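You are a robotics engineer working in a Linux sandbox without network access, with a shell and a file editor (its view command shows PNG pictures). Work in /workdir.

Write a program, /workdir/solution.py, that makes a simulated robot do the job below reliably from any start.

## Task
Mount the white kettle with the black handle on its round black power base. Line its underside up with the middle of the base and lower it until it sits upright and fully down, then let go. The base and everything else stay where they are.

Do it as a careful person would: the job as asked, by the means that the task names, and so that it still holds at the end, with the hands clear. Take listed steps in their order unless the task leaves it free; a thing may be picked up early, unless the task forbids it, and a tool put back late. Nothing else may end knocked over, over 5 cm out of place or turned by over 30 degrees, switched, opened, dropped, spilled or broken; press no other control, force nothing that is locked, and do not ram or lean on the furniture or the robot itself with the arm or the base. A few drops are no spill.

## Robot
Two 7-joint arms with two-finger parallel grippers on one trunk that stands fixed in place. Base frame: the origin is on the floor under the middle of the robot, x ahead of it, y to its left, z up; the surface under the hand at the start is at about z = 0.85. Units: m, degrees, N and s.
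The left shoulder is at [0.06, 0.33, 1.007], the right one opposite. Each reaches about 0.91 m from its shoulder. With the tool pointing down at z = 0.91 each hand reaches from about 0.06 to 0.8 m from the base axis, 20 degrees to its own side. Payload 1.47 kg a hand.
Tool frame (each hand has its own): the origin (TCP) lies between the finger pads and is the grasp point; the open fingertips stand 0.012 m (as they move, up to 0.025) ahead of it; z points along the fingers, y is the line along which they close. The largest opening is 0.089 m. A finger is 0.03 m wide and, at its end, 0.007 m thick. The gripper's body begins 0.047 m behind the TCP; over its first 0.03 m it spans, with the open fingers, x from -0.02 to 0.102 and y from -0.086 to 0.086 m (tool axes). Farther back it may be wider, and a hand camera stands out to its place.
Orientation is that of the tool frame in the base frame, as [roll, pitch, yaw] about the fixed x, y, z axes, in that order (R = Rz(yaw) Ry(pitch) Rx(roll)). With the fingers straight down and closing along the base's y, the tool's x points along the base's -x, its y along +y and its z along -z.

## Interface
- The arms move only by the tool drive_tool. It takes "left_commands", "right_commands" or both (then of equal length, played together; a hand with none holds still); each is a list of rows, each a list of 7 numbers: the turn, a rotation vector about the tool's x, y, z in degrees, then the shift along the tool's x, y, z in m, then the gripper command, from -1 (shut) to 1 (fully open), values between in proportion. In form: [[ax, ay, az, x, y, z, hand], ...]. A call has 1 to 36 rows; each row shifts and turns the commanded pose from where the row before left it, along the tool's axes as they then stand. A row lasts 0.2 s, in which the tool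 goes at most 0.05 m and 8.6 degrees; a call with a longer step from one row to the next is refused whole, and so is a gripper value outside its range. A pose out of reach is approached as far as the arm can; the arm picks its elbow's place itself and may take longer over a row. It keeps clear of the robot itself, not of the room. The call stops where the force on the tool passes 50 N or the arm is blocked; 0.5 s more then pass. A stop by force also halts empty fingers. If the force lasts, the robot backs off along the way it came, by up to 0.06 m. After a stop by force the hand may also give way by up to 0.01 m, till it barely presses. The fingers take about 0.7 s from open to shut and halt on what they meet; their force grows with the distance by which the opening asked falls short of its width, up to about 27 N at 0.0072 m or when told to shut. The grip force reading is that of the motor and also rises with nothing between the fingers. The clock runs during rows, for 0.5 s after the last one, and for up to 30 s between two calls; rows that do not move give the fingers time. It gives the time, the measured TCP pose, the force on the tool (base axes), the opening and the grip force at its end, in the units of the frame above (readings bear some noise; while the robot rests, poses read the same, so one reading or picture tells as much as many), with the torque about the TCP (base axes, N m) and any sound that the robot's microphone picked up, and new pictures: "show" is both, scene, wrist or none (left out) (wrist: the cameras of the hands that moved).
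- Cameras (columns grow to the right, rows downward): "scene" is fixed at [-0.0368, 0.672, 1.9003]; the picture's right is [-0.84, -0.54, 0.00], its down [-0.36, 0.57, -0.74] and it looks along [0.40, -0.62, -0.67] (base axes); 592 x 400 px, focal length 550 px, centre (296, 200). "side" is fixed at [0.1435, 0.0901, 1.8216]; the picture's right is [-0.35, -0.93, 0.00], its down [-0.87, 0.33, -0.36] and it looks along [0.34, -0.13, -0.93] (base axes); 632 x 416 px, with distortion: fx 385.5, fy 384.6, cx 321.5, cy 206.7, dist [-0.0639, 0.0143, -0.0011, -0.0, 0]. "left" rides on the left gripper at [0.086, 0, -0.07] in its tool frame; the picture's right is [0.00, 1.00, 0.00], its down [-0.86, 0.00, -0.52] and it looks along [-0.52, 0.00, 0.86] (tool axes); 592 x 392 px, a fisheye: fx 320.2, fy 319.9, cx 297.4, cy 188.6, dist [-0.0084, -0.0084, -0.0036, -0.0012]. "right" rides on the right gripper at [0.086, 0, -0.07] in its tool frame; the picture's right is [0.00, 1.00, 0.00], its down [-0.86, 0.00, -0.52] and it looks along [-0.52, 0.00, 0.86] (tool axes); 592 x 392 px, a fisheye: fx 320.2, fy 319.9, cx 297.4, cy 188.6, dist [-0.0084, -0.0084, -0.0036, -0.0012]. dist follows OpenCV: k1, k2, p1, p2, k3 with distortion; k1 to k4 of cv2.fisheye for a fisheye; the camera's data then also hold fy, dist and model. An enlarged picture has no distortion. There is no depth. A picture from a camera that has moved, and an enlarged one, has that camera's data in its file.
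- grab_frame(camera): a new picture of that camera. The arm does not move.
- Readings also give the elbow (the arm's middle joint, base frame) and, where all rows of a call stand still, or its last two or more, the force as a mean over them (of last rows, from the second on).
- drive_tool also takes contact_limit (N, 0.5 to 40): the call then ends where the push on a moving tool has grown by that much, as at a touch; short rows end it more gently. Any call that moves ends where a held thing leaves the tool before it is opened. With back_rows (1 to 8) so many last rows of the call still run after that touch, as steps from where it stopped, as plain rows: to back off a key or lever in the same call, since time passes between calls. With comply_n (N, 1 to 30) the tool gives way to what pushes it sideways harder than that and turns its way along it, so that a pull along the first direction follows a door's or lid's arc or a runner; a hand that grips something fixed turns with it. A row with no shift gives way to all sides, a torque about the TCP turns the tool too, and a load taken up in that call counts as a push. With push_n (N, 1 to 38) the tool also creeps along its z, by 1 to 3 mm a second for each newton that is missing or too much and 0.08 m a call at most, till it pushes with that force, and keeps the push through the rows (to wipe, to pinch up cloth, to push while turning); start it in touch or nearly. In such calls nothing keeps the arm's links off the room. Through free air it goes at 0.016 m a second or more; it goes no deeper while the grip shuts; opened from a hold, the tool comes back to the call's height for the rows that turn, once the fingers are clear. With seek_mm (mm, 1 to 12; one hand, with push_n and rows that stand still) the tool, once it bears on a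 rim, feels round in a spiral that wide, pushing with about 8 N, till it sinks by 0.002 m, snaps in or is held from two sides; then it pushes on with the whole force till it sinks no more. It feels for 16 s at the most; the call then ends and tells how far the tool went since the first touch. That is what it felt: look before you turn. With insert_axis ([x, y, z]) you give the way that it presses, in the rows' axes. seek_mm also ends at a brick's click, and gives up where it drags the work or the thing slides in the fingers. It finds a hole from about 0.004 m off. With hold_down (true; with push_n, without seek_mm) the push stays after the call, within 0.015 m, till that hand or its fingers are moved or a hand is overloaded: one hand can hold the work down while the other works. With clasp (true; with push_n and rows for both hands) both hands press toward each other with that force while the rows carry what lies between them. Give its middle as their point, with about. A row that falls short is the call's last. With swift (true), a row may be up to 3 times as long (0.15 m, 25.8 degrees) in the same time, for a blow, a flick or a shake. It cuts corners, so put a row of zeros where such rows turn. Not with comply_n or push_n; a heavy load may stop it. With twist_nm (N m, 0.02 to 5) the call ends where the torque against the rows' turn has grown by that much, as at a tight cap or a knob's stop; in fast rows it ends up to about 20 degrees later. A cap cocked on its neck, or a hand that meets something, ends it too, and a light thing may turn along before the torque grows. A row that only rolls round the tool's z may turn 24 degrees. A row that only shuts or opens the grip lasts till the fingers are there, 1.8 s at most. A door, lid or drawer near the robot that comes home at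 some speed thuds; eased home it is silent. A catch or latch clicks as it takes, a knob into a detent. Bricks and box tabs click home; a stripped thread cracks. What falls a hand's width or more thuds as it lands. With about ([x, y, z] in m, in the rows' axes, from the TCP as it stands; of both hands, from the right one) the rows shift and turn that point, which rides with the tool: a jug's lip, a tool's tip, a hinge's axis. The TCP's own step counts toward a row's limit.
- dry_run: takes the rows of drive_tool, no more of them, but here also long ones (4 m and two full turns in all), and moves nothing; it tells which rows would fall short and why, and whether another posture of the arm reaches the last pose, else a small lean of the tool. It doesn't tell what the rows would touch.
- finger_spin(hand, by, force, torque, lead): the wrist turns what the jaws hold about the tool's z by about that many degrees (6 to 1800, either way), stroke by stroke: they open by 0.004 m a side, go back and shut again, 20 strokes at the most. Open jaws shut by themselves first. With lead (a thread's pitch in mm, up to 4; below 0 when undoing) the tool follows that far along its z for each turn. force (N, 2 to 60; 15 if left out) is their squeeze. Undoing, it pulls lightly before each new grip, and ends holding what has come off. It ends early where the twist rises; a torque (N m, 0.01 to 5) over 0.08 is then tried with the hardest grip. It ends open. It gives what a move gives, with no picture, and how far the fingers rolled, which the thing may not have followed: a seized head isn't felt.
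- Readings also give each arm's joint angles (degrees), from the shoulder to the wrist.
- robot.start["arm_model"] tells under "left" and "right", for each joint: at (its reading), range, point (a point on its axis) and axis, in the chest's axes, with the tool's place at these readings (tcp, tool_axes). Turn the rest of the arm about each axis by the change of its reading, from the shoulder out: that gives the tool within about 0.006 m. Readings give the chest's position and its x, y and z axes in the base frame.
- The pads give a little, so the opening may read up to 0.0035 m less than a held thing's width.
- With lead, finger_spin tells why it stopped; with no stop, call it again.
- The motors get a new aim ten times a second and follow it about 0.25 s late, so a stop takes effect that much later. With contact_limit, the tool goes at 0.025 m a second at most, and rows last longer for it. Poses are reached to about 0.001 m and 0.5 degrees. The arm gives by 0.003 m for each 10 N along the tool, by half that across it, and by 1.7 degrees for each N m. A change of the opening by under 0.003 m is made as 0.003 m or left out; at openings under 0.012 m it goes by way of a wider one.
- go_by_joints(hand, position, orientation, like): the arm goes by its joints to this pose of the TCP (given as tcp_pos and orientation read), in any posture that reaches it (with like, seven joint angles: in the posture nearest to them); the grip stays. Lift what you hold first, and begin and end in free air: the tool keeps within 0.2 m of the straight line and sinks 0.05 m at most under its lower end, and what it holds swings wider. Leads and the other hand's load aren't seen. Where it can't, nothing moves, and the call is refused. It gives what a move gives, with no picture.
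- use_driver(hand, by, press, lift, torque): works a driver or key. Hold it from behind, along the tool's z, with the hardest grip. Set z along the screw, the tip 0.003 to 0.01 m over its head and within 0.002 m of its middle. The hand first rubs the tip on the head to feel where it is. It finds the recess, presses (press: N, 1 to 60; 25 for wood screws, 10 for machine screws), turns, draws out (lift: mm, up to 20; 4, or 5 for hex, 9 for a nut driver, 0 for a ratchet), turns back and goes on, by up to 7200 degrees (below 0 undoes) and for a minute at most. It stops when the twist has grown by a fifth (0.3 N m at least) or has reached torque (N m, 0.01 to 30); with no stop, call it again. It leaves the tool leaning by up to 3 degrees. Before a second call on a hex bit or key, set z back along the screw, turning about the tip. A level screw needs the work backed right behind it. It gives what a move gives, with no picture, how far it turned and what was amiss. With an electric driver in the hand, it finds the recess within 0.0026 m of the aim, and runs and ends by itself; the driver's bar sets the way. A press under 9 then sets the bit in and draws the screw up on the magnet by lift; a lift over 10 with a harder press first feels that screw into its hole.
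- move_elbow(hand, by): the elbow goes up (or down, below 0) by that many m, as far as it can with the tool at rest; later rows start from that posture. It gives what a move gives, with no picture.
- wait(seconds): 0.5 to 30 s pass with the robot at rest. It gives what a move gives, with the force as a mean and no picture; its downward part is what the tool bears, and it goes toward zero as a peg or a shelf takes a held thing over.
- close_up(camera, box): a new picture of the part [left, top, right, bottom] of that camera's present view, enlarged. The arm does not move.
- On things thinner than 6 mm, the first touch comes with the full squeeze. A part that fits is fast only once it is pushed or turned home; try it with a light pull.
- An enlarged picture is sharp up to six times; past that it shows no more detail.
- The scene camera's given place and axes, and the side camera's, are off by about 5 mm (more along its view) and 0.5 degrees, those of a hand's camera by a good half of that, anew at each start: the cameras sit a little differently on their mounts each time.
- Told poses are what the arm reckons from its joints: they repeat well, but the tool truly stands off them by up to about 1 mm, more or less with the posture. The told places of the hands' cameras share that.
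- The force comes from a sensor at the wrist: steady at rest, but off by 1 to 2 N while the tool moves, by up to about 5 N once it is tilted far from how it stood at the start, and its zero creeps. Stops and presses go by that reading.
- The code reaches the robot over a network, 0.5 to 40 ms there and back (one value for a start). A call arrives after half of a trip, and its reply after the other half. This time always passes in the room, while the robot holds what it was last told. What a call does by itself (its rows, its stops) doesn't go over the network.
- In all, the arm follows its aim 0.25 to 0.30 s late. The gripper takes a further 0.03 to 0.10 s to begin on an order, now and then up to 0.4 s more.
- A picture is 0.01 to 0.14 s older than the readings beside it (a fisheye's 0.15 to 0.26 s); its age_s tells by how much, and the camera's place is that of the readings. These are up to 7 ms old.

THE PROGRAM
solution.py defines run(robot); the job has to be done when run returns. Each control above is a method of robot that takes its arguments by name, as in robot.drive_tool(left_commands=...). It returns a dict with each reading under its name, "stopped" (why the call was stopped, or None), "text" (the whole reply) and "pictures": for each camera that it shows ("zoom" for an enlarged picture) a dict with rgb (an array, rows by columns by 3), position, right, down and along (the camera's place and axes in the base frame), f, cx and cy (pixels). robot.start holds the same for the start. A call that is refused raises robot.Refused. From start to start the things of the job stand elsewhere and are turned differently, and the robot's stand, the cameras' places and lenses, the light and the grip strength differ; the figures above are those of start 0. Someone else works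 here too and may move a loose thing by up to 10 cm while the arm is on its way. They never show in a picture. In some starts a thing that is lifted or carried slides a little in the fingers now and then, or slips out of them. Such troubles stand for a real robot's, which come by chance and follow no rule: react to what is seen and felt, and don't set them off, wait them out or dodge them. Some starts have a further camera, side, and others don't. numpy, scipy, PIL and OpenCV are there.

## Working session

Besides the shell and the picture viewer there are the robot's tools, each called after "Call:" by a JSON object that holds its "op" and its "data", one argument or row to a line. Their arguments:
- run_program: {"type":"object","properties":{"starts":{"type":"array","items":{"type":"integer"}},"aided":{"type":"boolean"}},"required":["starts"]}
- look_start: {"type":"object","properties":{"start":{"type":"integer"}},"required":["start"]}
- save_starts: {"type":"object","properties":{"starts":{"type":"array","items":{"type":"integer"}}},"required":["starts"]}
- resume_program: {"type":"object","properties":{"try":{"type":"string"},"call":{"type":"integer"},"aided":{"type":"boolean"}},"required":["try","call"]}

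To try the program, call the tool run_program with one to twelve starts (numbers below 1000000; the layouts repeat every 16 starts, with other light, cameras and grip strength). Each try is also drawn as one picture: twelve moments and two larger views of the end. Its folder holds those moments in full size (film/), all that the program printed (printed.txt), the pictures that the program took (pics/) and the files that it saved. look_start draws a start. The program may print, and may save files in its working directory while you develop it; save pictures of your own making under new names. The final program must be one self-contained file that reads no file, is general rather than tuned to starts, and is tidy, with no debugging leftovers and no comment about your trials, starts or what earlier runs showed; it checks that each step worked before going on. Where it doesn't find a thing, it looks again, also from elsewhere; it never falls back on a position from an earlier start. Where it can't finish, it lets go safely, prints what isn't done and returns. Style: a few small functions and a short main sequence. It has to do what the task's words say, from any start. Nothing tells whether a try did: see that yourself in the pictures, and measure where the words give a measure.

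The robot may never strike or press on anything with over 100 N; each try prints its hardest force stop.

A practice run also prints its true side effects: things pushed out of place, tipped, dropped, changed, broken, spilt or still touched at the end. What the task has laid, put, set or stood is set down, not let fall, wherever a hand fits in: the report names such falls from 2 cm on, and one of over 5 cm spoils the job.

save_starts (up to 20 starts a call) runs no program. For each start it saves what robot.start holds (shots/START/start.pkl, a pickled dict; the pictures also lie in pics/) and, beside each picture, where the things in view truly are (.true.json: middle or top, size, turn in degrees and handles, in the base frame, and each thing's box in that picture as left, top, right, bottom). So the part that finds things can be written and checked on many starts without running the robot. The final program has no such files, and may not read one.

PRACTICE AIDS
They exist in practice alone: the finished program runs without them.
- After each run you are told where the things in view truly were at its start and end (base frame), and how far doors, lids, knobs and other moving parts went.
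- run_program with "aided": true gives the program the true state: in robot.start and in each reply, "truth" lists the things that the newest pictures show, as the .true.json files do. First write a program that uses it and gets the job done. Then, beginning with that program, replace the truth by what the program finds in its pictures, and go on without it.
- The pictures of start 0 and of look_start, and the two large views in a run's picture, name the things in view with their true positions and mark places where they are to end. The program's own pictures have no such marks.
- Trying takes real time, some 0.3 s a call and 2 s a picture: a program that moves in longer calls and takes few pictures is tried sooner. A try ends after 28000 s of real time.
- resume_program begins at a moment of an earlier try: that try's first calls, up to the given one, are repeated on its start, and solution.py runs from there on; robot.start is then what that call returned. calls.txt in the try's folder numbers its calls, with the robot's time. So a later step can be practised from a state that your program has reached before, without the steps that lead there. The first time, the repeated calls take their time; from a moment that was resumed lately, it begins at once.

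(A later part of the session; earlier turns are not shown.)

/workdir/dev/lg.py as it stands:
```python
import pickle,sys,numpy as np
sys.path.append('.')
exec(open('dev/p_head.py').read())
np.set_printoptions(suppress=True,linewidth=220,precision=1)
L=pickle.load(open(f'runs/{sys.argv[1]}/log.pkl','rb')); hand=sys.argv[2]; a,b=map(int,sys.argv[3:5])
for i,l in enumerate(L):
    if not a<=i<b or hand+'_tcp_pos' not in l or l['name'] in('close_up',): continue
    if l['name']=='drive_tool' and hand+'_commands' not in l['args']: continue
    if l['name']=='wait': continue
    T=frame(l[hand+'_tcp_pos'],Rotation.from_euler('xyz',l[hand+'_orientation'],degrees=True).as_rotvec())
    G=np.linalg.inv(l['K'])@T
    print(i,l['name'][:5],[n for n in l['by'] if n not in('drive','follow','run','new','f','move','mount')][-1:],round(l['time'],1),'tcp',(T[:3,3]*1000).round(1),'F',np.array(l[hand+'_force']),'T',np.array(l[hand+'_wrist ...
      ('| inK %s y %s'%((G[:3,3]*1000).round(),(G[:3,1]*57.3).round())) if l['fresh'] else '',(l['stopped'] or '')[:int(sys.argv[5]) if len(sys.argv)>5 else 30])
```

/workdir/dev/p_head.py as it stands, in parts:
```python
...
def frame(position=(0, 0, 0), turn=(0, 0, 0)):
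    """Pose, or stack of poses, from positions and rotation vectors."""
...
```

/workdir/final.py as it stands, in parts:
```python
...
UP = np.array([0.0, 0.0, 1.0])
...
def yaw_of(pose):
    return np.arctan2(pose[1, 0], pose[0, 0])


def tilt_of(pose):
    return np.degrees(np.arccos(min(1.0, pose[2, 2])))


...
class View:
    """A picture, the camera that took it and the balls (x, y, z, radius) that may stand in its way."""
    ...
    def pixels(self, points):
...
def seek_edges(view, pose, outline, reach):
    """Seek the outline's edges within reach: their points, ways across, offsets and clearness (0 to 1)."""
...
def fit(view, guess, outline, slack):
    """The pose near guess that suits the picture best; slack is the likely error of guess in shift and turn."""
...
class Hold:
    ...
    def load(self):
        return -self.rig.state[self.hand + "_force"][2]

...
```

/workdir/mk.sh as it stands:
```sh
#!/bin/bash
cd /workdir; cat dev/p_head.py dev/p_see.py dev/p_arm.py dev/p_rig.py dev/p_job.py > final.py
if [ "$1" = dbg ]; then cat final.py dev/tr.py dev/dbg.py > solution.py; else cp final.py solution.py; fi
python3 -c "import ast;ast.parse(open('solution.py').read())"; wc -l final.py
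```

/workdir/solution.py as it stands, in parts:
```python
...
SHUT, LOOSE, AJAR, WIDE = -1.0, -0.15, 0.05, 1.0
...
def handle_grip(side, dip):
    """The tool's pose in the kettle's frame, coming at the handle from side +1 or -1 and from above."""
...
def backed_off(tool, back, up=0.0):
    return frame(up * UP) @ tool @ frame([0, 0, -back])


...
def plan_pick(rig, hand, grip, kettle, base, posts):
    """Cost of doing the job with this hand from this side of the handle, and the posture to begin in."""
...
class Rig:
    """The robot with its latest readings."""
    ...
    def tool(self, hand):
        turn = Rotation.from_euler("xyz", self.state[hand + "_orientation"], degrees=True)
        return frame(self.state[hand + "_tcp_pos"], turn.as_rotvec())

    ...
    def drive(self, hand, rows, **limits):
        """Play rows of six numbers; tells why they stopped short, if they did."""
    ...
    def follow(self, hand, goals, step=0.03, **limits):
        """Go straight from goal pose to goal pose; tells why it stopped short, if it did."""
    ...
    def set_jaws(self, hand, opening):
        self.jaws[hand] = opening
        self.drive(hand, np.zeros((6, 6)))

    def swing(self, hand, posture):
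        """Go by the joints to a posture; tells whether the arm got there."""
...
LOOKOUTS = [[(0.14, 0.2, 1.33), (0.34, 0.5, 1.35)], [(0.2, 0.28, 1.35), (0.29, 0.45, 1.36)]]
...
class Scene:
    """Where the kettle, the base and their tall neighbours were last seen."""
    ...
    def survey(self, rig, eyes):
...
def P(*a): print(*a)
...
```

View /workdir/v/a.png

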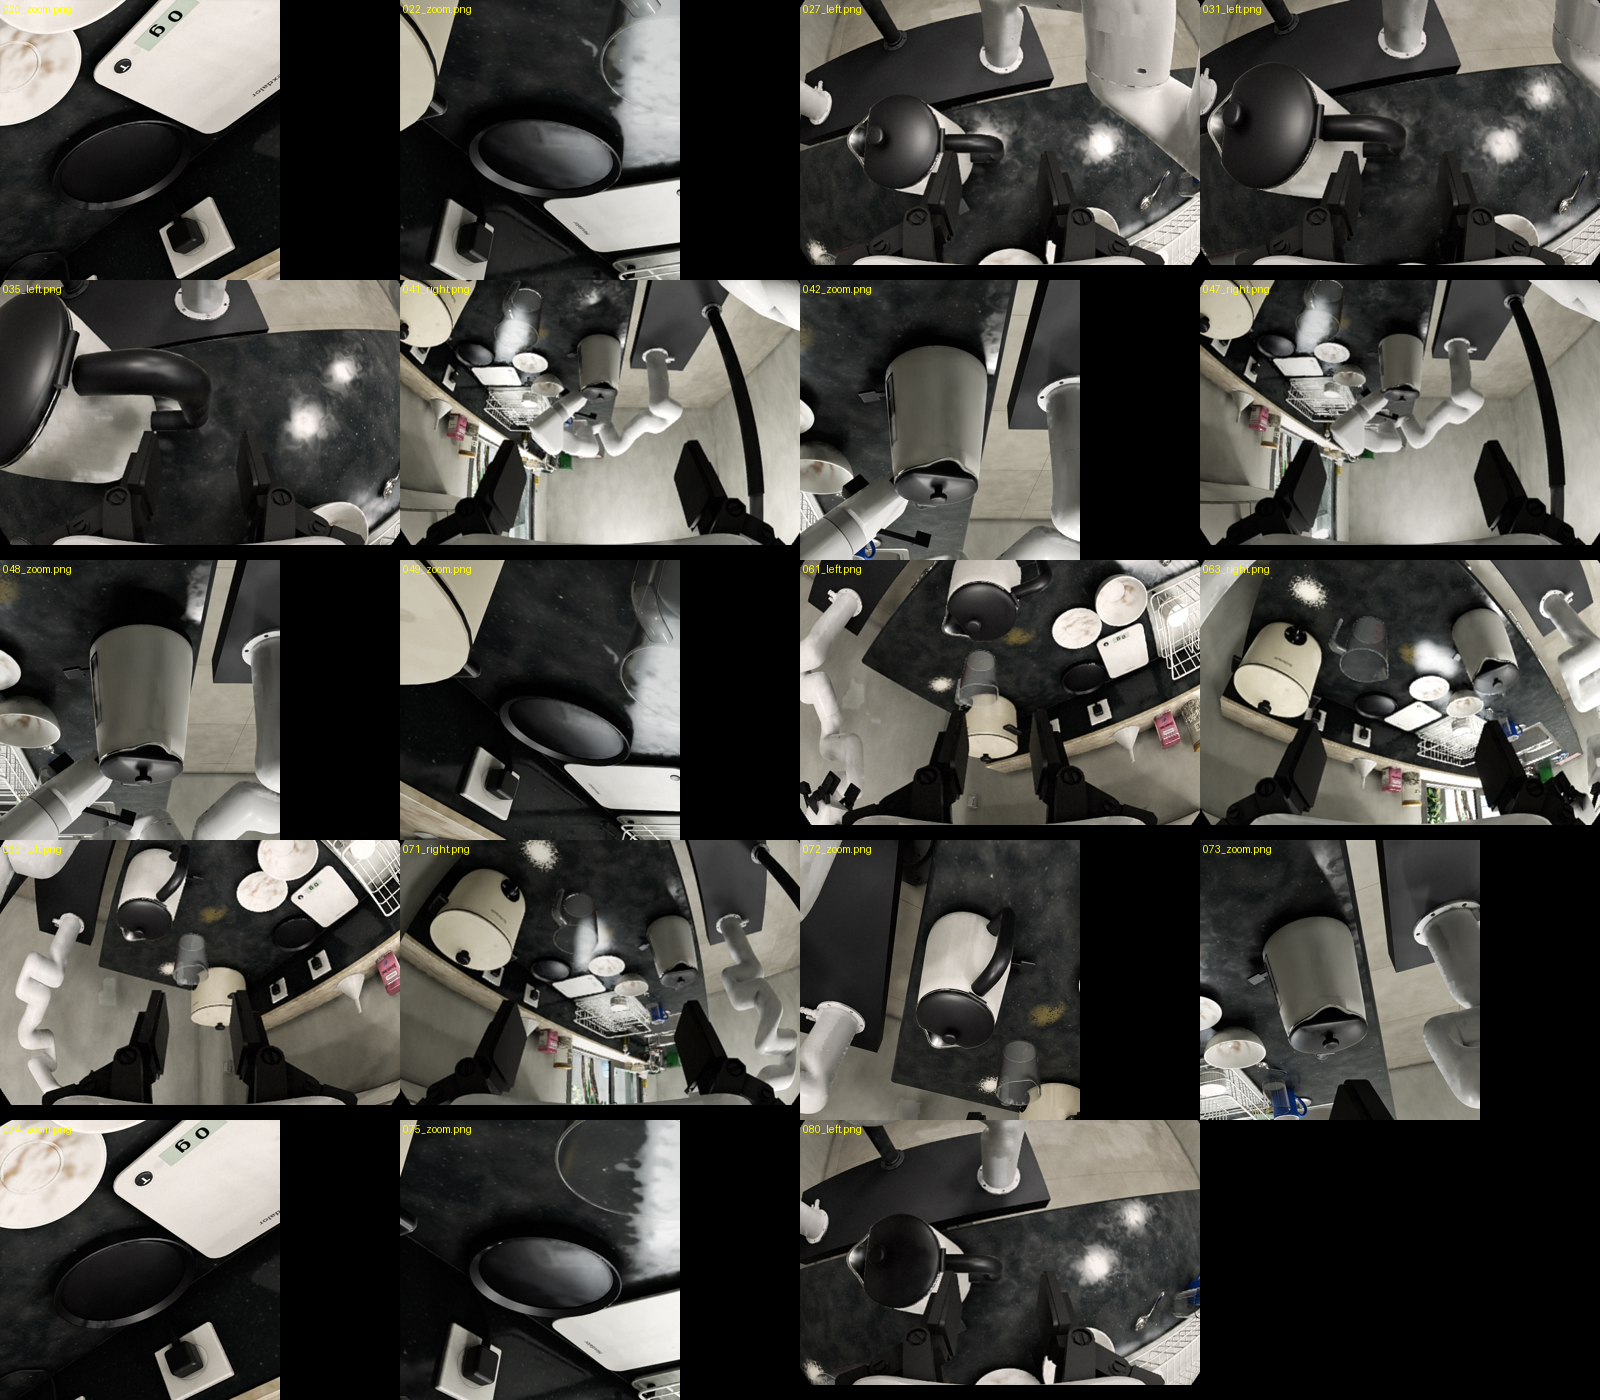

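View /workdir/v/b.png

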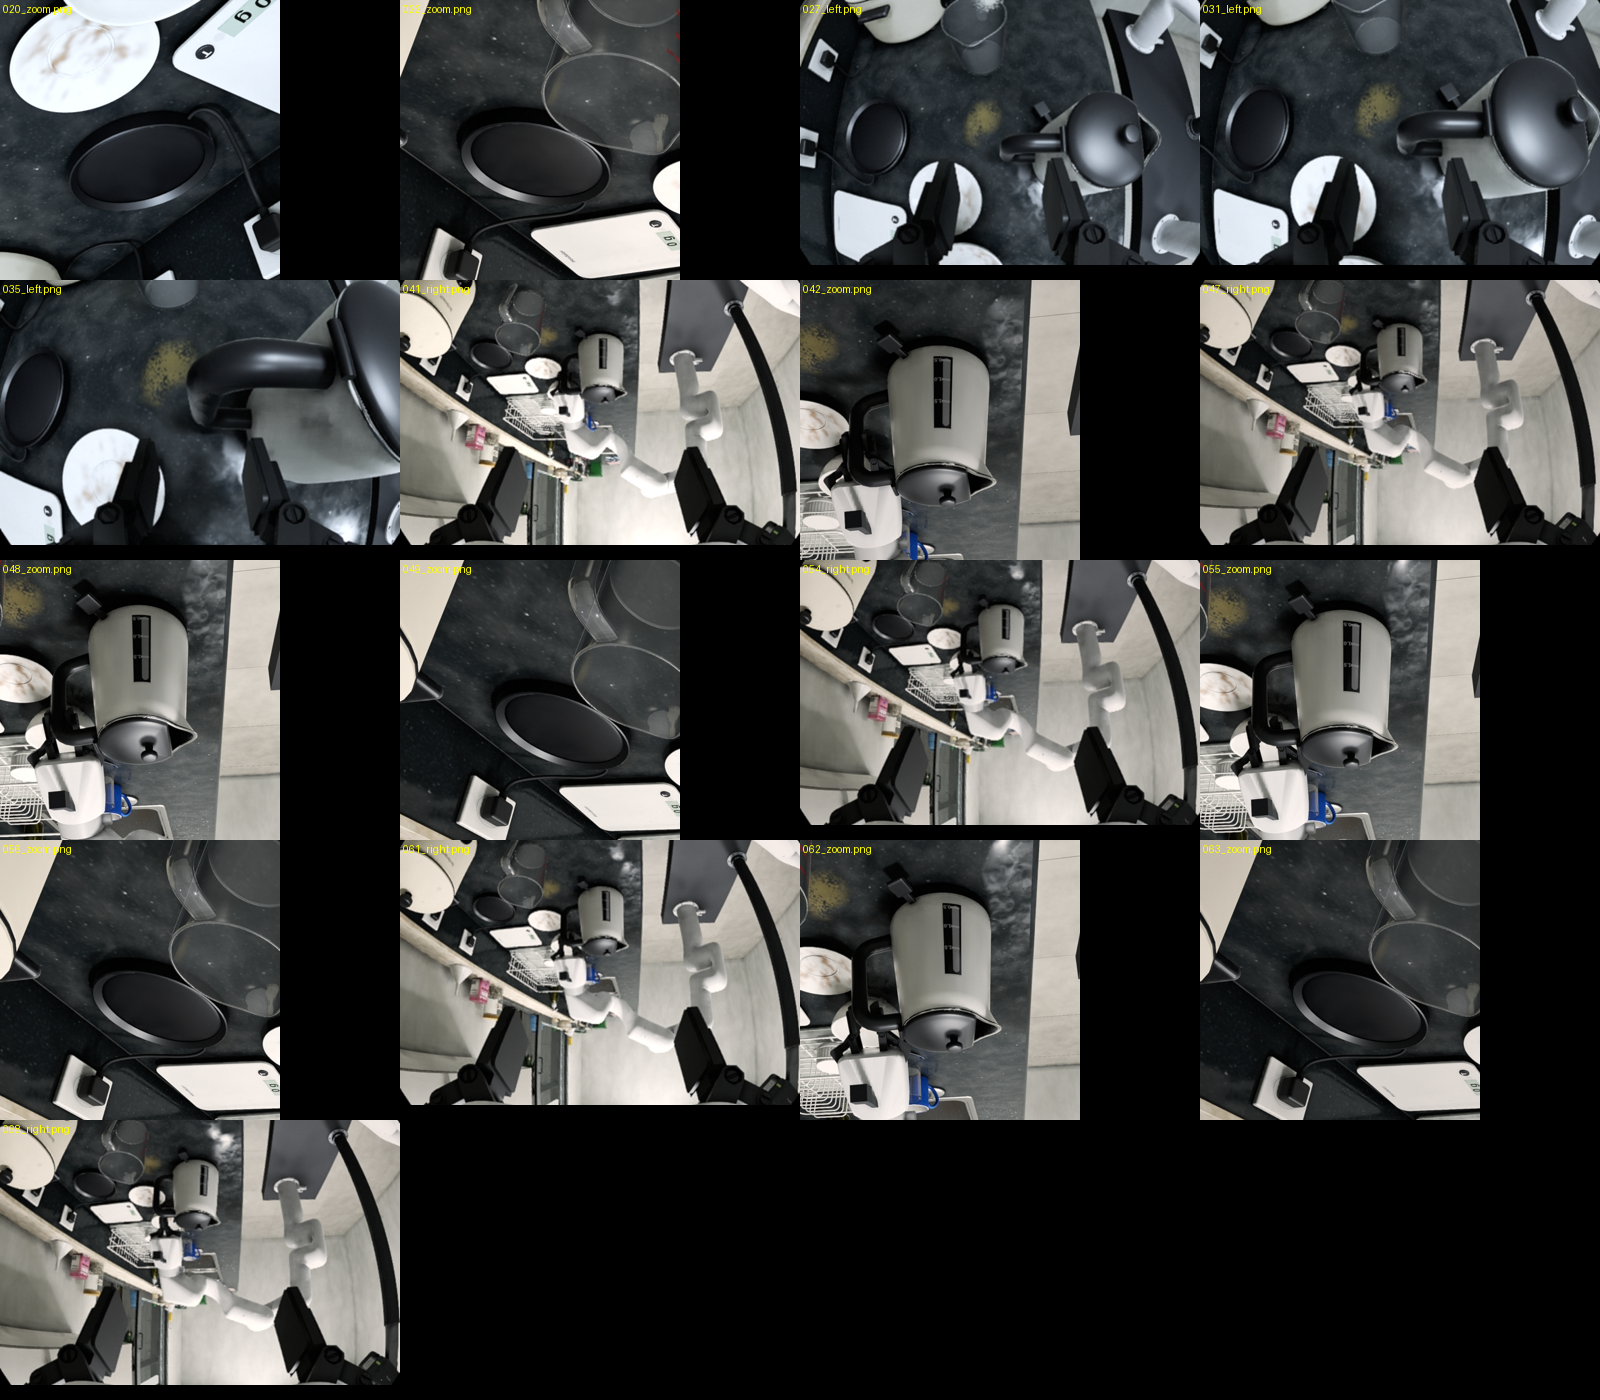

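```bash
cd /workdir && python3 dev/lg.py 028_start111 right 28 62 20 | cut -c1-220; python3 dev/lg.py 026_start15 right 50 90 20 | cut -c1-220;  cat > dev/lift.py <<'E'
import pickle,sys,glob,numpy as np
exec(open('dev/p_head.py').read())
np.set_printoptions(suppress=True,linewidth=220,precision=1)
for d in sorted(glob.glob('runs/*/log.pkl')):
    if int(d[5:8])<int(sys.argv[1]): continue
    L=pickle.load(open(d,'rb')); out=[]; hand=None
    for i,l in enumerate(L):
        if l['name']=='drive_tool' and l['K'] is not None and l['fresh'] and (('close' in l['by'] and 'set_jaws' in l['by']) or ('carry' in l['by'] and 'move' in l['by'])):
            hand='left' if 'left_commands' in l['args'] else 'right'
            T=frame(l[hand+'_tcp_pos'],Rotation.from_euler('xyz',l[hand+'_orientation'],degrees=True).as_rotvec())
            G=np.linalg.inv(l['K'])@T
            if 'close' in l['by']: out.append(f"\n   {hand[0]} dip {np.degrees(-np.arcsin(G[2,2])):.0f} {(G[:3,3]*1000).round()} gf {l[hand+'_grasp_force']:.0f}")
            out.append(f"{l[hand+'_gripper_width']*1000:.1f}/{np.degrees(np.arcsin(abs(G[2,1]))):.0f}")
    print(d[5:-8],*out)
E
python3 dev/lift.py 22
```

```text
28 drive ['approach'] 53.2 tcp [544.1  77.6 968.6] F [-0.2  0.  -0.4] T [ 0.3 -0.3 -0.3] w 46.8 | inK [128.  -6. 119.] y [57. -0.  3.] 
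29 drive ['set_jaws'] 55.4 tcp [542.9  78.1 968.6] F [-3.   0.4 -0.3] T [ 0.4 -0.8 -0.3] w 23.0 | inK [124.  -7. 119.] y [57. -1.  3.] 
34 drive ['carry'] 59.6 tcp [ 545.8   77.8 1010.8] F [-0.1  0.1 -9.6] T [ 0.1 -9.2 -0.4] w 23.0 | inK [124.  -7. 119.] y [57. -1.  3.] 
40 drive ['carry'] 64.1 tcp [ 547.8   79.  1012.1] F [ 0.4  0.1 -6.2] T [-0.2 -3.  -0.1] w 32.0 | inK [124.  -8. 128.] y [57.  1. -9.] stopped in row 3 (ri
46 drive ['carry'] 74.6 tcp [ 662.2   75.3 1021.9] F [-0.1  0.3 -9.5] T [-2.2 -8.5 -0.3] w 27.7 | inK [123. -12. 137.] y [57. -0. -5.] 
52 drive ['carry'] 83.2 tcp [ 735.8   29.6 1027.2] F [-0.4  0.2 -9.3] T [-5.7 -7.2 -0.6] w 28.1 | inK [123. -12. 137.] y [57.  0. -6.] 
57 drive ['carry'] 91.3 tcp [ 760.8  -19.2 1025.8] F [-0.2  0.3 -9.1] T [-8.6 -3.5 -0.5] w 28.4 | inK [123. -12. 137.] y [57. -0. -6.] 
52 drive ['approach'] 98.8 tcp [482.2 154.8 967.7] F [ 0.2 -0.4 -0.3] T [0.6 0.2 0.5] w 46.7 | inK [122.  -5. 118.] y [57.  0.  3.] 
53 drive ['set_jaws'] 100.9 tcp [483.  154.3 967.8] F [ 3.  -0.4 -0.3] T [ 2.4 -3.5  0.6] w 22.8 | inK [124.  -6. 118.] y [57.  0.  3.] 
58 drive ['carry'] 105.8 tcp [ 482.7  154.7 1010.2] F [ 0.2 -0.1 -8.6] T [ 0.5 -7.4  0.5] w 25.6 | inK [123.  -5. 124.] y [57.  0. -1.] 
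64 drive ['carry'] 115.2 tcp [ 583.5  106.6 1015.6] F [ 0.  -0.4 -9.1] T [-1.  -8.5  0.2] w 25.2 | inK [124.  -6. 125.] y [57. -0. -0.] 
70 drive ['carry'] 123.9 tcp [ 664.6   56.7 1017.4] F [ 0.1 -0.3 -9.2] T [-3.7 -7.8  0.3] w 25.2 | inK [124.  -5. 125.] y [57. -1. -0.] 
76 drive ['carry'] 133.4 tcp [ 752.2   21.6 1018.3] F [ 0.1 -0.4 -9.2] T [-5.4 -6.9  0.6] w 23.2 | inK [123.  -5. 135.] y [57. -1.  3.] 
81 drive ['carry'] 141.6 tcp [ 792.5  -28.1 1025.8] F [ 0.  -0.4 -9.5] T [-7.8 -3.9  0.6] w 23.2 | inK [123.  -4. 137.] y [57. -1.  3.] 
86 drive ['carry'] 149.4 tcp [ 861.4  -82.8 1030.6] F [ 0.2 -0.2 -9.3] T [-8.3 -1.7  0.7] w 23.2 | inK [123.  -4. 138.] y [57. -1.  3.] 
022_start20 
   r dip 38 [123.   7. 111.] gf 28 22.8/3 23.1/3 23.1/3 23.1/3 23.1/3 23.1/3 23.1/3
022_start27 
   l dip 38 [123.   6. 111.] gf 28 22.7/3 23.0/3 23.0/3 23.0/3 23.0/3 23.0/3 23.0/3 23.0/3
022_start28 
   l dip 38 [124.  -6. 109.] gf 25 23.1/3 23.1/3 23.1/3 23.1/3 23.1/3 23.1/3 23.1/3 23.1/3 23.1/3 23.1/3 23.1/3 23.1/3 23.1/3 23.1/3 23.1/3 23.1/3 
   l dip 45 [123.  -5. 111.] gf 23 22.8/3 23.1/3 23.1/3 23.1/3 23.1/3 23.1/3 23.1/3
022_start30 
   l dip 45 [124.   5. 111.] gf 27 23.2/3 23.2/3 23.2/3 23.2/3 23.2/3 23.2/3 23.2/3 23.2/3
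022_start5 
   l dip 37 [123.   5. 110.] gf 28 22.9/3 23.2/3 23.2/3 23.2/3 23.2/3 23.2/3 23.2/3
022_start9 
   r dip 37 [123.   6. 111.] gf 28 22.9/3 23.1/3 23.1/3 23.1/3 23.1/3 23.1/3 23.1/3
025_start0 
   r dip 30 [123.  11. 109.] gf 27 22.8/3 23.1/3 23.1/3 23.1/3 23.1/3 23.1/3 23.1/3
025_start10 
   r dip 45 [123.   8. 110.] gf 24 23.2/3 23.2/3 23.2/3 23.2/3 23.2/2 23.2/3 23.2/3
025_start15 
   r dip 38 [124.  -7. 111.] gf 25 22.8/3 23.2/3 23.2/3 23.2/3 23.2/3 23.2/3 23.2/3
025_start2 
   l dip 45 [123.  -9. 111.] gf 28 23.2/3 23.2/3 23.2/3 23.2/3 23.2/3 23.2/3 23.2/3
025_start25 
   l dip 45 [124.  -5. 110.] gf 28 23.1/3 23.1/3 23.1/3 23.1/3 23.1/3 23.1/3 23.1/3 23.1/3 23.1/3
025_start28 
   r dip 30 [123.  -6. 108.] gf 24 22.8/3 23.1/3 23.1/3 23.1/3 23.1/3 23.1/3 23.1/3
025_start30 
   l dip 30 [123.  10. 109.] gf 27 22.8/3 23.2/3 23.2/3 23.2/3 23.2/3 23.2/3 23.2/3 23.2/3
025_start8 
   l dip 45 [123.   6. 111.] gf 28 23.1/3 23.1/3 23.1/3 23.1/3 23.1/3 23.1/3 23.1/3 23.1/3
026_start1 
   r dip 30 [123.   6. 118.] gf 28 22.9/3 22.9/3 22.9/3 23.1/3 23.1/3 23.1/3 23.1/3
026_start11 
   l dip 38 [123.  -8. 116.] gf 28 23.2/3 23.2/3 23.2/3 23.2/3 23.2/3 23.2/3 23.2/3
026_start12 
   r dip 38 [123.  -7. 117.] gf 28 22.7/3 23.2/3 23.2/3 23.2/3 23.2/3 23.2/3 23.2/3
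026_start13 
   l dip 38 [123.  -5. 120.] gf 28 22.7/3 22.7/3 23.2/3 23.2/3 23.2/3 23.2/3 23.2/3 23.2/3
026_start15 
   r dip 37 [124.  -6. 118.] gf 25 22.8/3 25.6/1 25.2/0 25.2/0 23.2/3 23.2/3 23.2/3
026_start28 
   l dip 44 [123.  -5. 118.] gf 24 22.8/3 23.1/3 23.1/3 23.1/3 23.1/3 23.1/3 23.1/3
026_start3 
   l dip 45 [124.  -6. 119.] gf 28 22.8/3 23.3/3 23.3/3 23.3/3 23.3/3 23.3/3 23.3/3
026_start30 
   l dip 45 [123.   7. 120.] gf 27 23.2/3 23.2/3 23.2/3 23.2/3 23.2/3 23.2/3 23.2/3 23.2/3
026_start4 
   l dip 30 [122.   7. 118.] gf 28 22.8/3 22.8/3 22.8/3 23.1/3 22.8/3 23.1/3 22.8/3
026_start6 
   r dip 37 [122.   6. 118.] gf 26 22.7/3 23.0/3 23.0/3 23.0/3 23.0/3 23.0/3
028_start104 
   l dip 45 [123.   4. 120.] gf 24 22.8/3 24.5/1 24.5/1 23.1/3 23.1/3 23.1/3 23.1/3 23.1/3
028_start105 
   l dip 45 [122.  -3. 118.] gf 24 22.7/3 23.2/3 23.2/3 23.2/3 23.2/3 23.2/3 23.2/3 23.2/3 23.2/3
028_start111 
   r dip 45 [124.  -7. 119.] gf 21 23.0/3 23.0/3 32.0/9 27.7/5 28.1/6 28.4/6 28.4/7 28.8/7
```

```bash
cd /workdir && sed -i 's|out.append(f"{l\[hand+._gripper_width.\]\*1000:.1f}/{np.degrees(np.arcsin(abs(G\[2,1\]))):.0f}")|out.append(f"{l[hand+chr(95)+\x27gripper_width\x27]*1000:.1f}/{G[2,3]*1000:.0f}")|' dev/lift.py && python3 dev/lift.py 10 | tr -d '\n' | sed 's/ *\(0[0-9][0-9]_start\)/\n\1/g' | cut -c1-260
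```

```text
018_start20    r dip 40 [123.   3. 109.] gf 28 22.8/109 22.8/110 22.8/114 22.8/113 23.1/114 23.1/114 23.1/114    r dip 41 [124.   4. 108.] gf 28 22.8/108 22.8/108    r dip 40 [124.   4. 106.] gf 28 22.8/106 22.8/107    l dip 30 [124.   1. 108.] gf 28 22.8/108 
018_start27    l dip 40 [123.  -3. 108.] gf 28 22.7/108 23.0/108 23.0/108 23.0/110 22.7/116 23.0/116 22.7/119    l dip 30 [124.  -5. 105.] gf 28 22.7/105 22.7/106
018_start28    l dip 39 [124.  -3. 108.] gf 25 22.8/108 23.1/107 23.1/107 23.1/107 23.1/107 23.1/108 23.1/108    l dip 30 [125.  -0. 105.] gf 24 22.8/105 22.8/105
018_start30    r dip 40 [123.  -4. 109.] gf 27 22.8/109 23.2/109 23.2/109 23.2/109 23.2/109 23.2/109 23.2/109
022_start20    r dip 38 [123.   7. 111.] gf 28 22.8/111 23.1/111 23.1/111 23.1/111 23.1/117 23.1/121 23.1/121
022_start27    l dip 38 [123.   6. 111.] gf 28 22.7/111 23.0/111 23.0/111 23.0/111 23.0/115 23.0/116 23.0/116 23.0/116
022_start28    l dip 38 [124.  -6. 109.] gf 25 23.1/109 23.1/109 23.1/109 23.1/108 23.1/109 23.1/108 23.1/109 23.1/109 23.1/109 23.1/109 23.1/109 23.1/109 23.1/109 23.1/109 23.1/109 23.1/109    l dip 45 [123.  -5. 111.] gf 23 22.8/111 23.1/110 23.1/110 23.1/11
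022_start30    l dip 45 [124.   5. 111.] gf 27 23.2/111 23.2/111 23.2/111 23.2/111 23.2/111 23.2/112 23.2/111 23.2/111
022_start5    l dip 37 [123.   5. 110.] gf 28 22.9/110 23.2/110 23.2/116 23.2/116 23.2/116 23.2/116 23.2/120
022_start9    r dip 37 [123.   6. 111.] gf 28 22.9/111 23.1/111 23.1/111 23.1/111 23.1/111 23.1/111 23.1/121
025_start0    r dip 30 [123.  11. 109.] gf 27 22.8/109 23.1/109 23.1/109 23.1/109 23.1/109 23.1/109 23.1/109
025_start10    r dip 45 [123.   8. 110.] gf 24 23.2/110 23.2/110 23.2/110 23.2/110 23.2/110 23.2/116 23.2/117
025_start15    r dip 38 [124.  -7. 111.] gf 25 22.8/111 23.2/111 23.2/111 23.2/112 23.2/112 23.2/117 23.2/117
025_start2    l dip 45 [123.  -9. 111.] gf 28 23.2/111 23.2/111 23.2/111 23.2/111 23.2/116 23.2/116 23.2/118
025_start25    l dip 45 [124.  -5. 110.] gf 28 23.1/110 23.1/110 23.1/110 23.1/110 23.1/110 23.1/110 23.1/110 23.1/110 23.1/110
025_start28    r dip 30 [123.  -6. 108.] gf 24 22.8/108 23.1/109 23.1/109 23.1/109 23.1/108 23.1/109 23.1/109
025_start30    l dip 30 [123.  10. 109.] gf 27 22.8/109 23.2/109 23.2/109 23.2/110 23.2/110 23.2/110 23.2/110 23.2/110
025_start8    l dip 45 [123.   6. 111.] gf 28 23.1/111 23.1/111 23.1/111 23.1/111 23.1/111 23.1/111 23.1/111 23.1/112
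026_start1    r dip 30 [123.   6. 118.] gf 28 22.9/118 22.9/118 22.9/118 23.1/118 23.1/118 23.1/118 23.1/118
026_start11    l dip 38 [123.  -8. 116.] gf 28 23.2/116 23.2/117 23.2/116 23.2/116 23.2/116 23.2/116 23.2/116
026_start12    r dip 38 [123.  -7. 117.] gf 28 22.7/117 23.2/117 23.2/118 23.2/117 23.2/117 23.2/118 23.2/118
026_start13    l dip 38 [123.  -5. 120.] gf 28 22.7/120 22.7/119 23.2/119 23.2/120 23.2/120 23.2/119 23.2/119 23.2/119
026_start15    r dip 37 [124.  -6. 118.] gf 25 22.8/118 25.6/124 25.2/125 25.2/125 23.2/135 23.2/137 23.2/138
026_start28    l dip 44 [123.  -5. 118.] gf 24 22.8/118 23.1/118 23.1/118 23.1/118 23.1/118 23.1/118 23.1/118
026_start3    l dip 45 [124.  -6. 119.] gf 28 22.8/119 23.3/118 23.3/118 23.3/119 23.3/118 23.3/119 23.3/118
026_start30    l dip 45 [123.   7. 120.] gf 27 23.2/120 23.2/120 23.2/121 23.2/121 23.2/121 23.2/121 23.2/121 23.2/121
026_start4    l dip 30 [122.   7. 118.] gf 28 22.8/118 22.8/118 22.8/119 23.1/118 22.8/122 23.1/123 22.8/128
026_start6    r dip 37 [122.   6. 118.] gf 26 22.7/118 23.0/118 23.0/118 23.0/118 23.0/118 23.0/118
028_start104    l dip 45 [123.   4. 120.] gf 24 22.8/120 24.5/125 24.5/125 23.1/128 23.1/128 23.1/132 23.1/131 23.1/131
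028_start105    l dip 45 [122.  -3. 118.] gf 24 22.7/118 23.2/119 23.2/118 23.2/119 23.2/119 23.2/119 23.2/119 23.2/118 23.2/118
028_start111    r dip 45 [124.  -7. 119.] gf 21 23.0/119 23.0/119 32.0/128 27.7/137 28.1/137 28.4/137 28.4/138 28.8/137
```

```bash
cd /workdir && cat > dev/one.py <<'E'
import json,sys,numpy as np
from PIL import Image,ImageDraw
exec(open('final.py').read())
def load(p):
    j=json.load(open(p+'.json')); j=j.get('camera',j); j['rgb']=np.array(Image.open(p+'.png').convert('RGB')); return j
p=load('runs/027_start104/pics/069_zoom'); print({k:v for k,v in p.items() if k!='rgb'})
v=View(p,np.zeros((0,4)))
d=v.axes[2]; mid=v.eye+d*(0.85+.042+.11-v.eye[2])/d[2]
best=[]
for yaw in range(70,130,10):
    g=frame(mid-.11*UP,np.radians(yaw)*UP); k,s=fit(v,g,kettle_edges,(.015,.015,.003,.02,.02,.1)); best.append((s,k)); print(yaw,round(s),k[:3,3].round(3),round(np.degrees(yaw_of(k))),round(tilt_of(k),1))
k=max(best,key=lambda b:b[0])[1]
pts,ac,off,cl=seek_edges(v,k,kettle_edges,.004)
im=Image.fromarray(p['rgb']).resize((p['rgb'].shape[1]*2,p['rgb'].shape[0]*2)); dr=ImageDraw.Draw(im)
for q,c,o in zip(v.pixels(pts)*2,cl,off):
    w=c*np.exp(-(o/.0015)**2); dr.ellipse([*(q-2),*(q+2)],fill=(int(255*(1-w)),int(255*w),0))
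im.save('v/a.png')
E
python3 dev/one.py
```

```text
{'position': [0.3405, -0.501, 1.3511], 'right': [-0.9551, 0.2964, 0.0012], 'down': [0.0944, 0.3006, 0.9491], 'along': [0.281, 0.9065, -0.3151], 'f': 1036.8, 'cx': 297.2, 'cy': 508.2, 'age_s': 0.23}
70 3 [0.643 0.505 0.893] 64 0.5
80 1 [0.663 0.499 0.891] 83 0.6
90 0 [0.662 0.498 0.892] 89 0.5
100 -2 [0.644 0.506 0.893] 101 0.7
110 -4 [0.645 0.513 0.891] 108 1.4
120 -2 [0.663 0.506 0.893] 126 1.1
```

View /workdir/v/a.png

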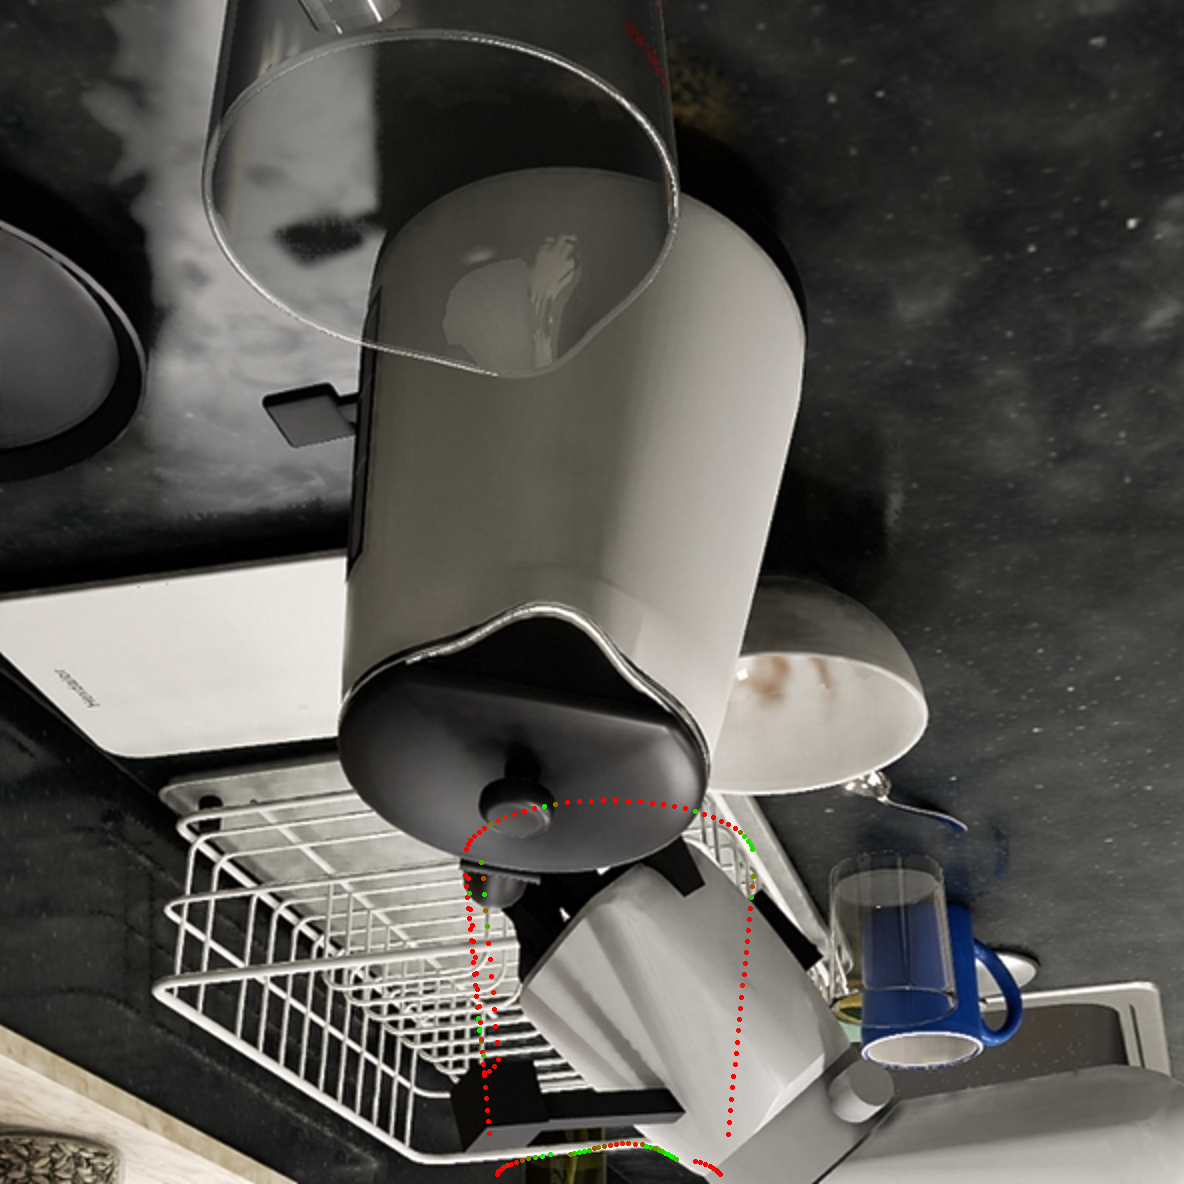

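```bash
cd /workdir && sed -i 's|^d=v.axes\[2\];|d=np.array([(296-p["cx"])/p["f"],(296-p["cy"])/p["f"],1])@v.axes;|' dev/one.py && python3 dev/one.py
```

```text
{'position': [0.3405, -0.501, 1.3511], 'right': [-0.9551, 0.2964, 0.0012], 'down': [0.0944, 0.3006, 0.9491], 'along': [0.281, 0.9065, -0.3151], 'f': 1036.8, 'cx': 297.2, 'cy': 508.2, 'age_s': 0.23}
70 13 [0.526 0.064 0.891] 71 0.4
80 11 [0.526 0.064 0.891] 77 0.2
90 9 [0.526 0.064 0.891] 91 0.5
100 10 [0.526 0.066 0.89 ] 102 1.5
110 7 [0.525 0.063 0.892] 108 0.7
120 11 [0.526 0.063 0.892] 128 0.7
```

View /workdir/v/a.png

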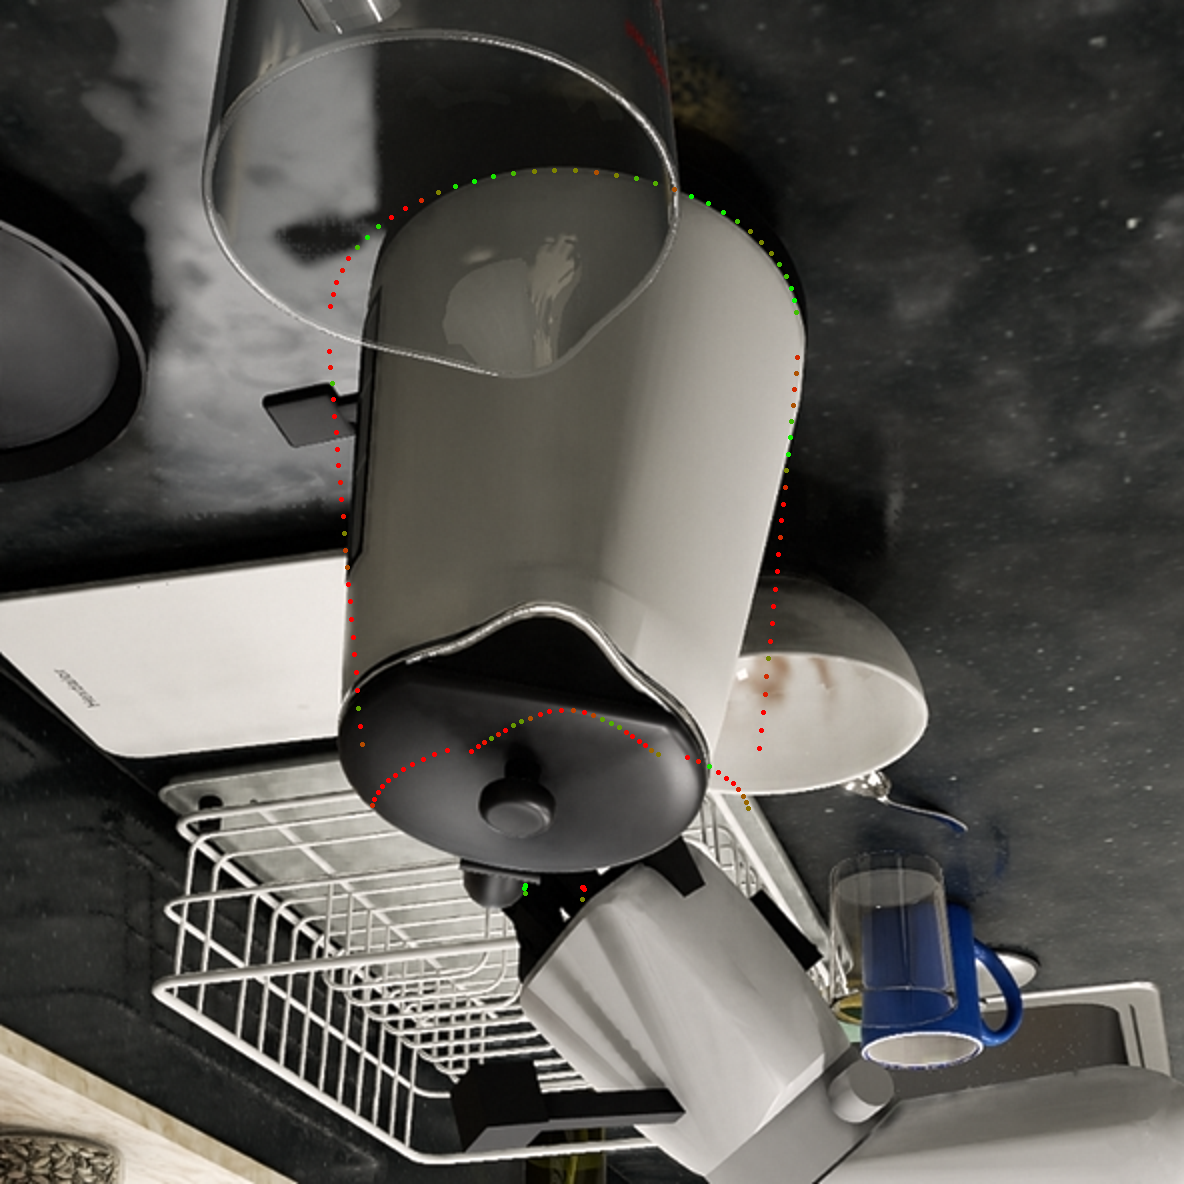

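```bash
cd /workdir && cat > dev/one2.py <<'E'
import json,sys,numpy as np
from PIL import Image,ImageDraw
exec(open('final.py').read())
def load(p):
    j=json.load(open(p+'.json')); j=j.get('camera',j); j['rgb']=np.array(Image.open(p+'.png').convert('RGB')); return j
for n,yaws in (('042',(0,)),('048',(0,)),('055',(20,40)),('062',(50,70)),('069',(70,90))):
    p=load(f'runs/027_start104/pics/{n}_zoom')
    v=View(p,np.zeros((0,4)))
    d=np.array([(296-p["cx"])/p["f"],(296-p["cy"])/p["f"],1])@v.axes; mid=v.eye+d*(0.85+.042*(n!='042')+.11-v.eye[2])/d[2]
    best=[]
    for yaw in yaws:
      for dz in (0,-.02,-.04):
        for t in (0,-.1,-.2):
          g=frame(mid-.11*UP+dz*UP,np.radians(yaw)*UP)@frame([0,0,.11],[0,t,0])@frame([0,0,-.11]); k,s=fit(v,g,kettle_edges,(.015,.015,.015,.06,.06,.15)); best.append((s,k))
    s,k=max(best,key=lambda b:b[0])
    print(n,'guess',(mid-.11*UP).round(3),round(s),k[:3,3].round(3),round(np.degrees(yaw_of(k))),round(tilt_of(k),1),k[:3,2].round(2))
E
python3 dev/one2.py
```

```text
042 guess [0.244 0.048 0.85 ] 117 [0.247 0.08  0.846] 5 0.4 [0.01 0.   1.  ]
048 guess [0.256 0.045 0.892] 121 [0.25  0.08  0.886] 5 0.3 [-0.  0.  1.]
055 guess [0.303 0.064 0.892] 126 [0.311 0.089 0.87 ] 24 3.1 [-0.02 -0.05  1.  ]
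062 guess [0.405 0.085 0.892] 109 [0.414 0.111 0.879] 47 8.6 [ 0.08 -0.12  0.99]
069 guess [0.521 0.078 0.892] 63 [0.53  0.108 0.865] 66 10.5 [ 0.05 -0.17  0.98]
```

```bash
cd /workdir && cat > dev/exp.py <<'E'


def xgrip(side,dip,z,back,out=.002):
    g=handle_grip(side,np.radians(dip))@frame([0,0,.008])
    g[:3,3]=[.1295-.053*z+out,0,z]
    return backed_off(g,back)
def xstate(rig,hand):
    G=np.linalg.inv(SPY.K)@rig.tool(hand)
    return f"{rig.state[hand+'_gripper_width']*1000:.1f}/{G[2,3]*1000:.0f}"
def _run(robot):
    rig,scene=Rig(robot),Scene()
    scene.survey(rig,LOOKOUTS[0])
    hand,side=XH
    first=True
    for dip,z,back in XC:
        grip=xgrip(side,dip,z,back)
        if first:
            _,posture=plan_pick(rig,hand,grip,scene.kettle,scene.bases[hand],scene.posts)
            rig.swing(hand,posture); first=False
        rig.set_jaws(hand,AJAR)
        for _ in range(2):
            K=SPY.K; rig.follow(hand,[backed_off(K@grip,.07,.08*(rig.tool(hand)[2,3]>1.1))],.01,contact_limit=8); 
        rig.follow(hand,[backed_off(SPY.K@grip,.07)],.01,contact_limit=8)
        rig.follow(hand,[SPY.K@grip],.005,contact_limit=8)
        rig.set_jaws(hand,SHUT)
        G=np.linalg.inv(SPY.K)@rig.tool(hand); T0=rig.tool(hand)
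        out=[f'dip {dip} z {z} back {back}',(G[:3,3]*1000).round(),f"gf {rig.state[hand+'_grasp_force']:.0f}",xstate(rig,hand),'| lift']
        rig.follow(hand,[frame(.035*UP)@T0],.004); out.append(xstate(rig,hand))
        T1=rig.tool(hand)
        rig.follow(hand,[frame([.04,0,0])@T1,T1],.005,contact_limit=5); out+=['side',xstate(rig,hand),'jerk']
        for h in (.01,.02,.035,.049):
            if rig.state[hand+'_gripper_width']>.027: break
            d=rig.tool(hand)[2,:3]*h
            rig.drive(hand,[[0,0,0,*d],np.zeros(6),np.zeros(6)]+[[0,0,0,*(-d/8)]]*8); out.append(xstate(rig,hand))
        P(*out)
        rig.follow(hand,[frame(-.005*UP)@T0],.003,contact_limit=6)
        rig.set_jaws(hand,LOOSE); rig.set_jaws(hand,AJAR)
        rig.follow(hand,[backed_off(rig.tool(hand),.07)],.005,contact_limit=8)
XH=('right',1)
XC=[(45,.105,.008),(45,.113,.008),(45,.105,.0045),(38,.105,.008),(38,.105,.0045),(30,.105,.0045),(38,.095,.0045),(38,.085,.0045),(38,.115,.0045),(38,.13,.0045),(45,.113,.0045),(50,.113,.0045)]
E
./mk.sh dbg; cat dev/exp.py >> solution.py
```

```text
852 final.py
```

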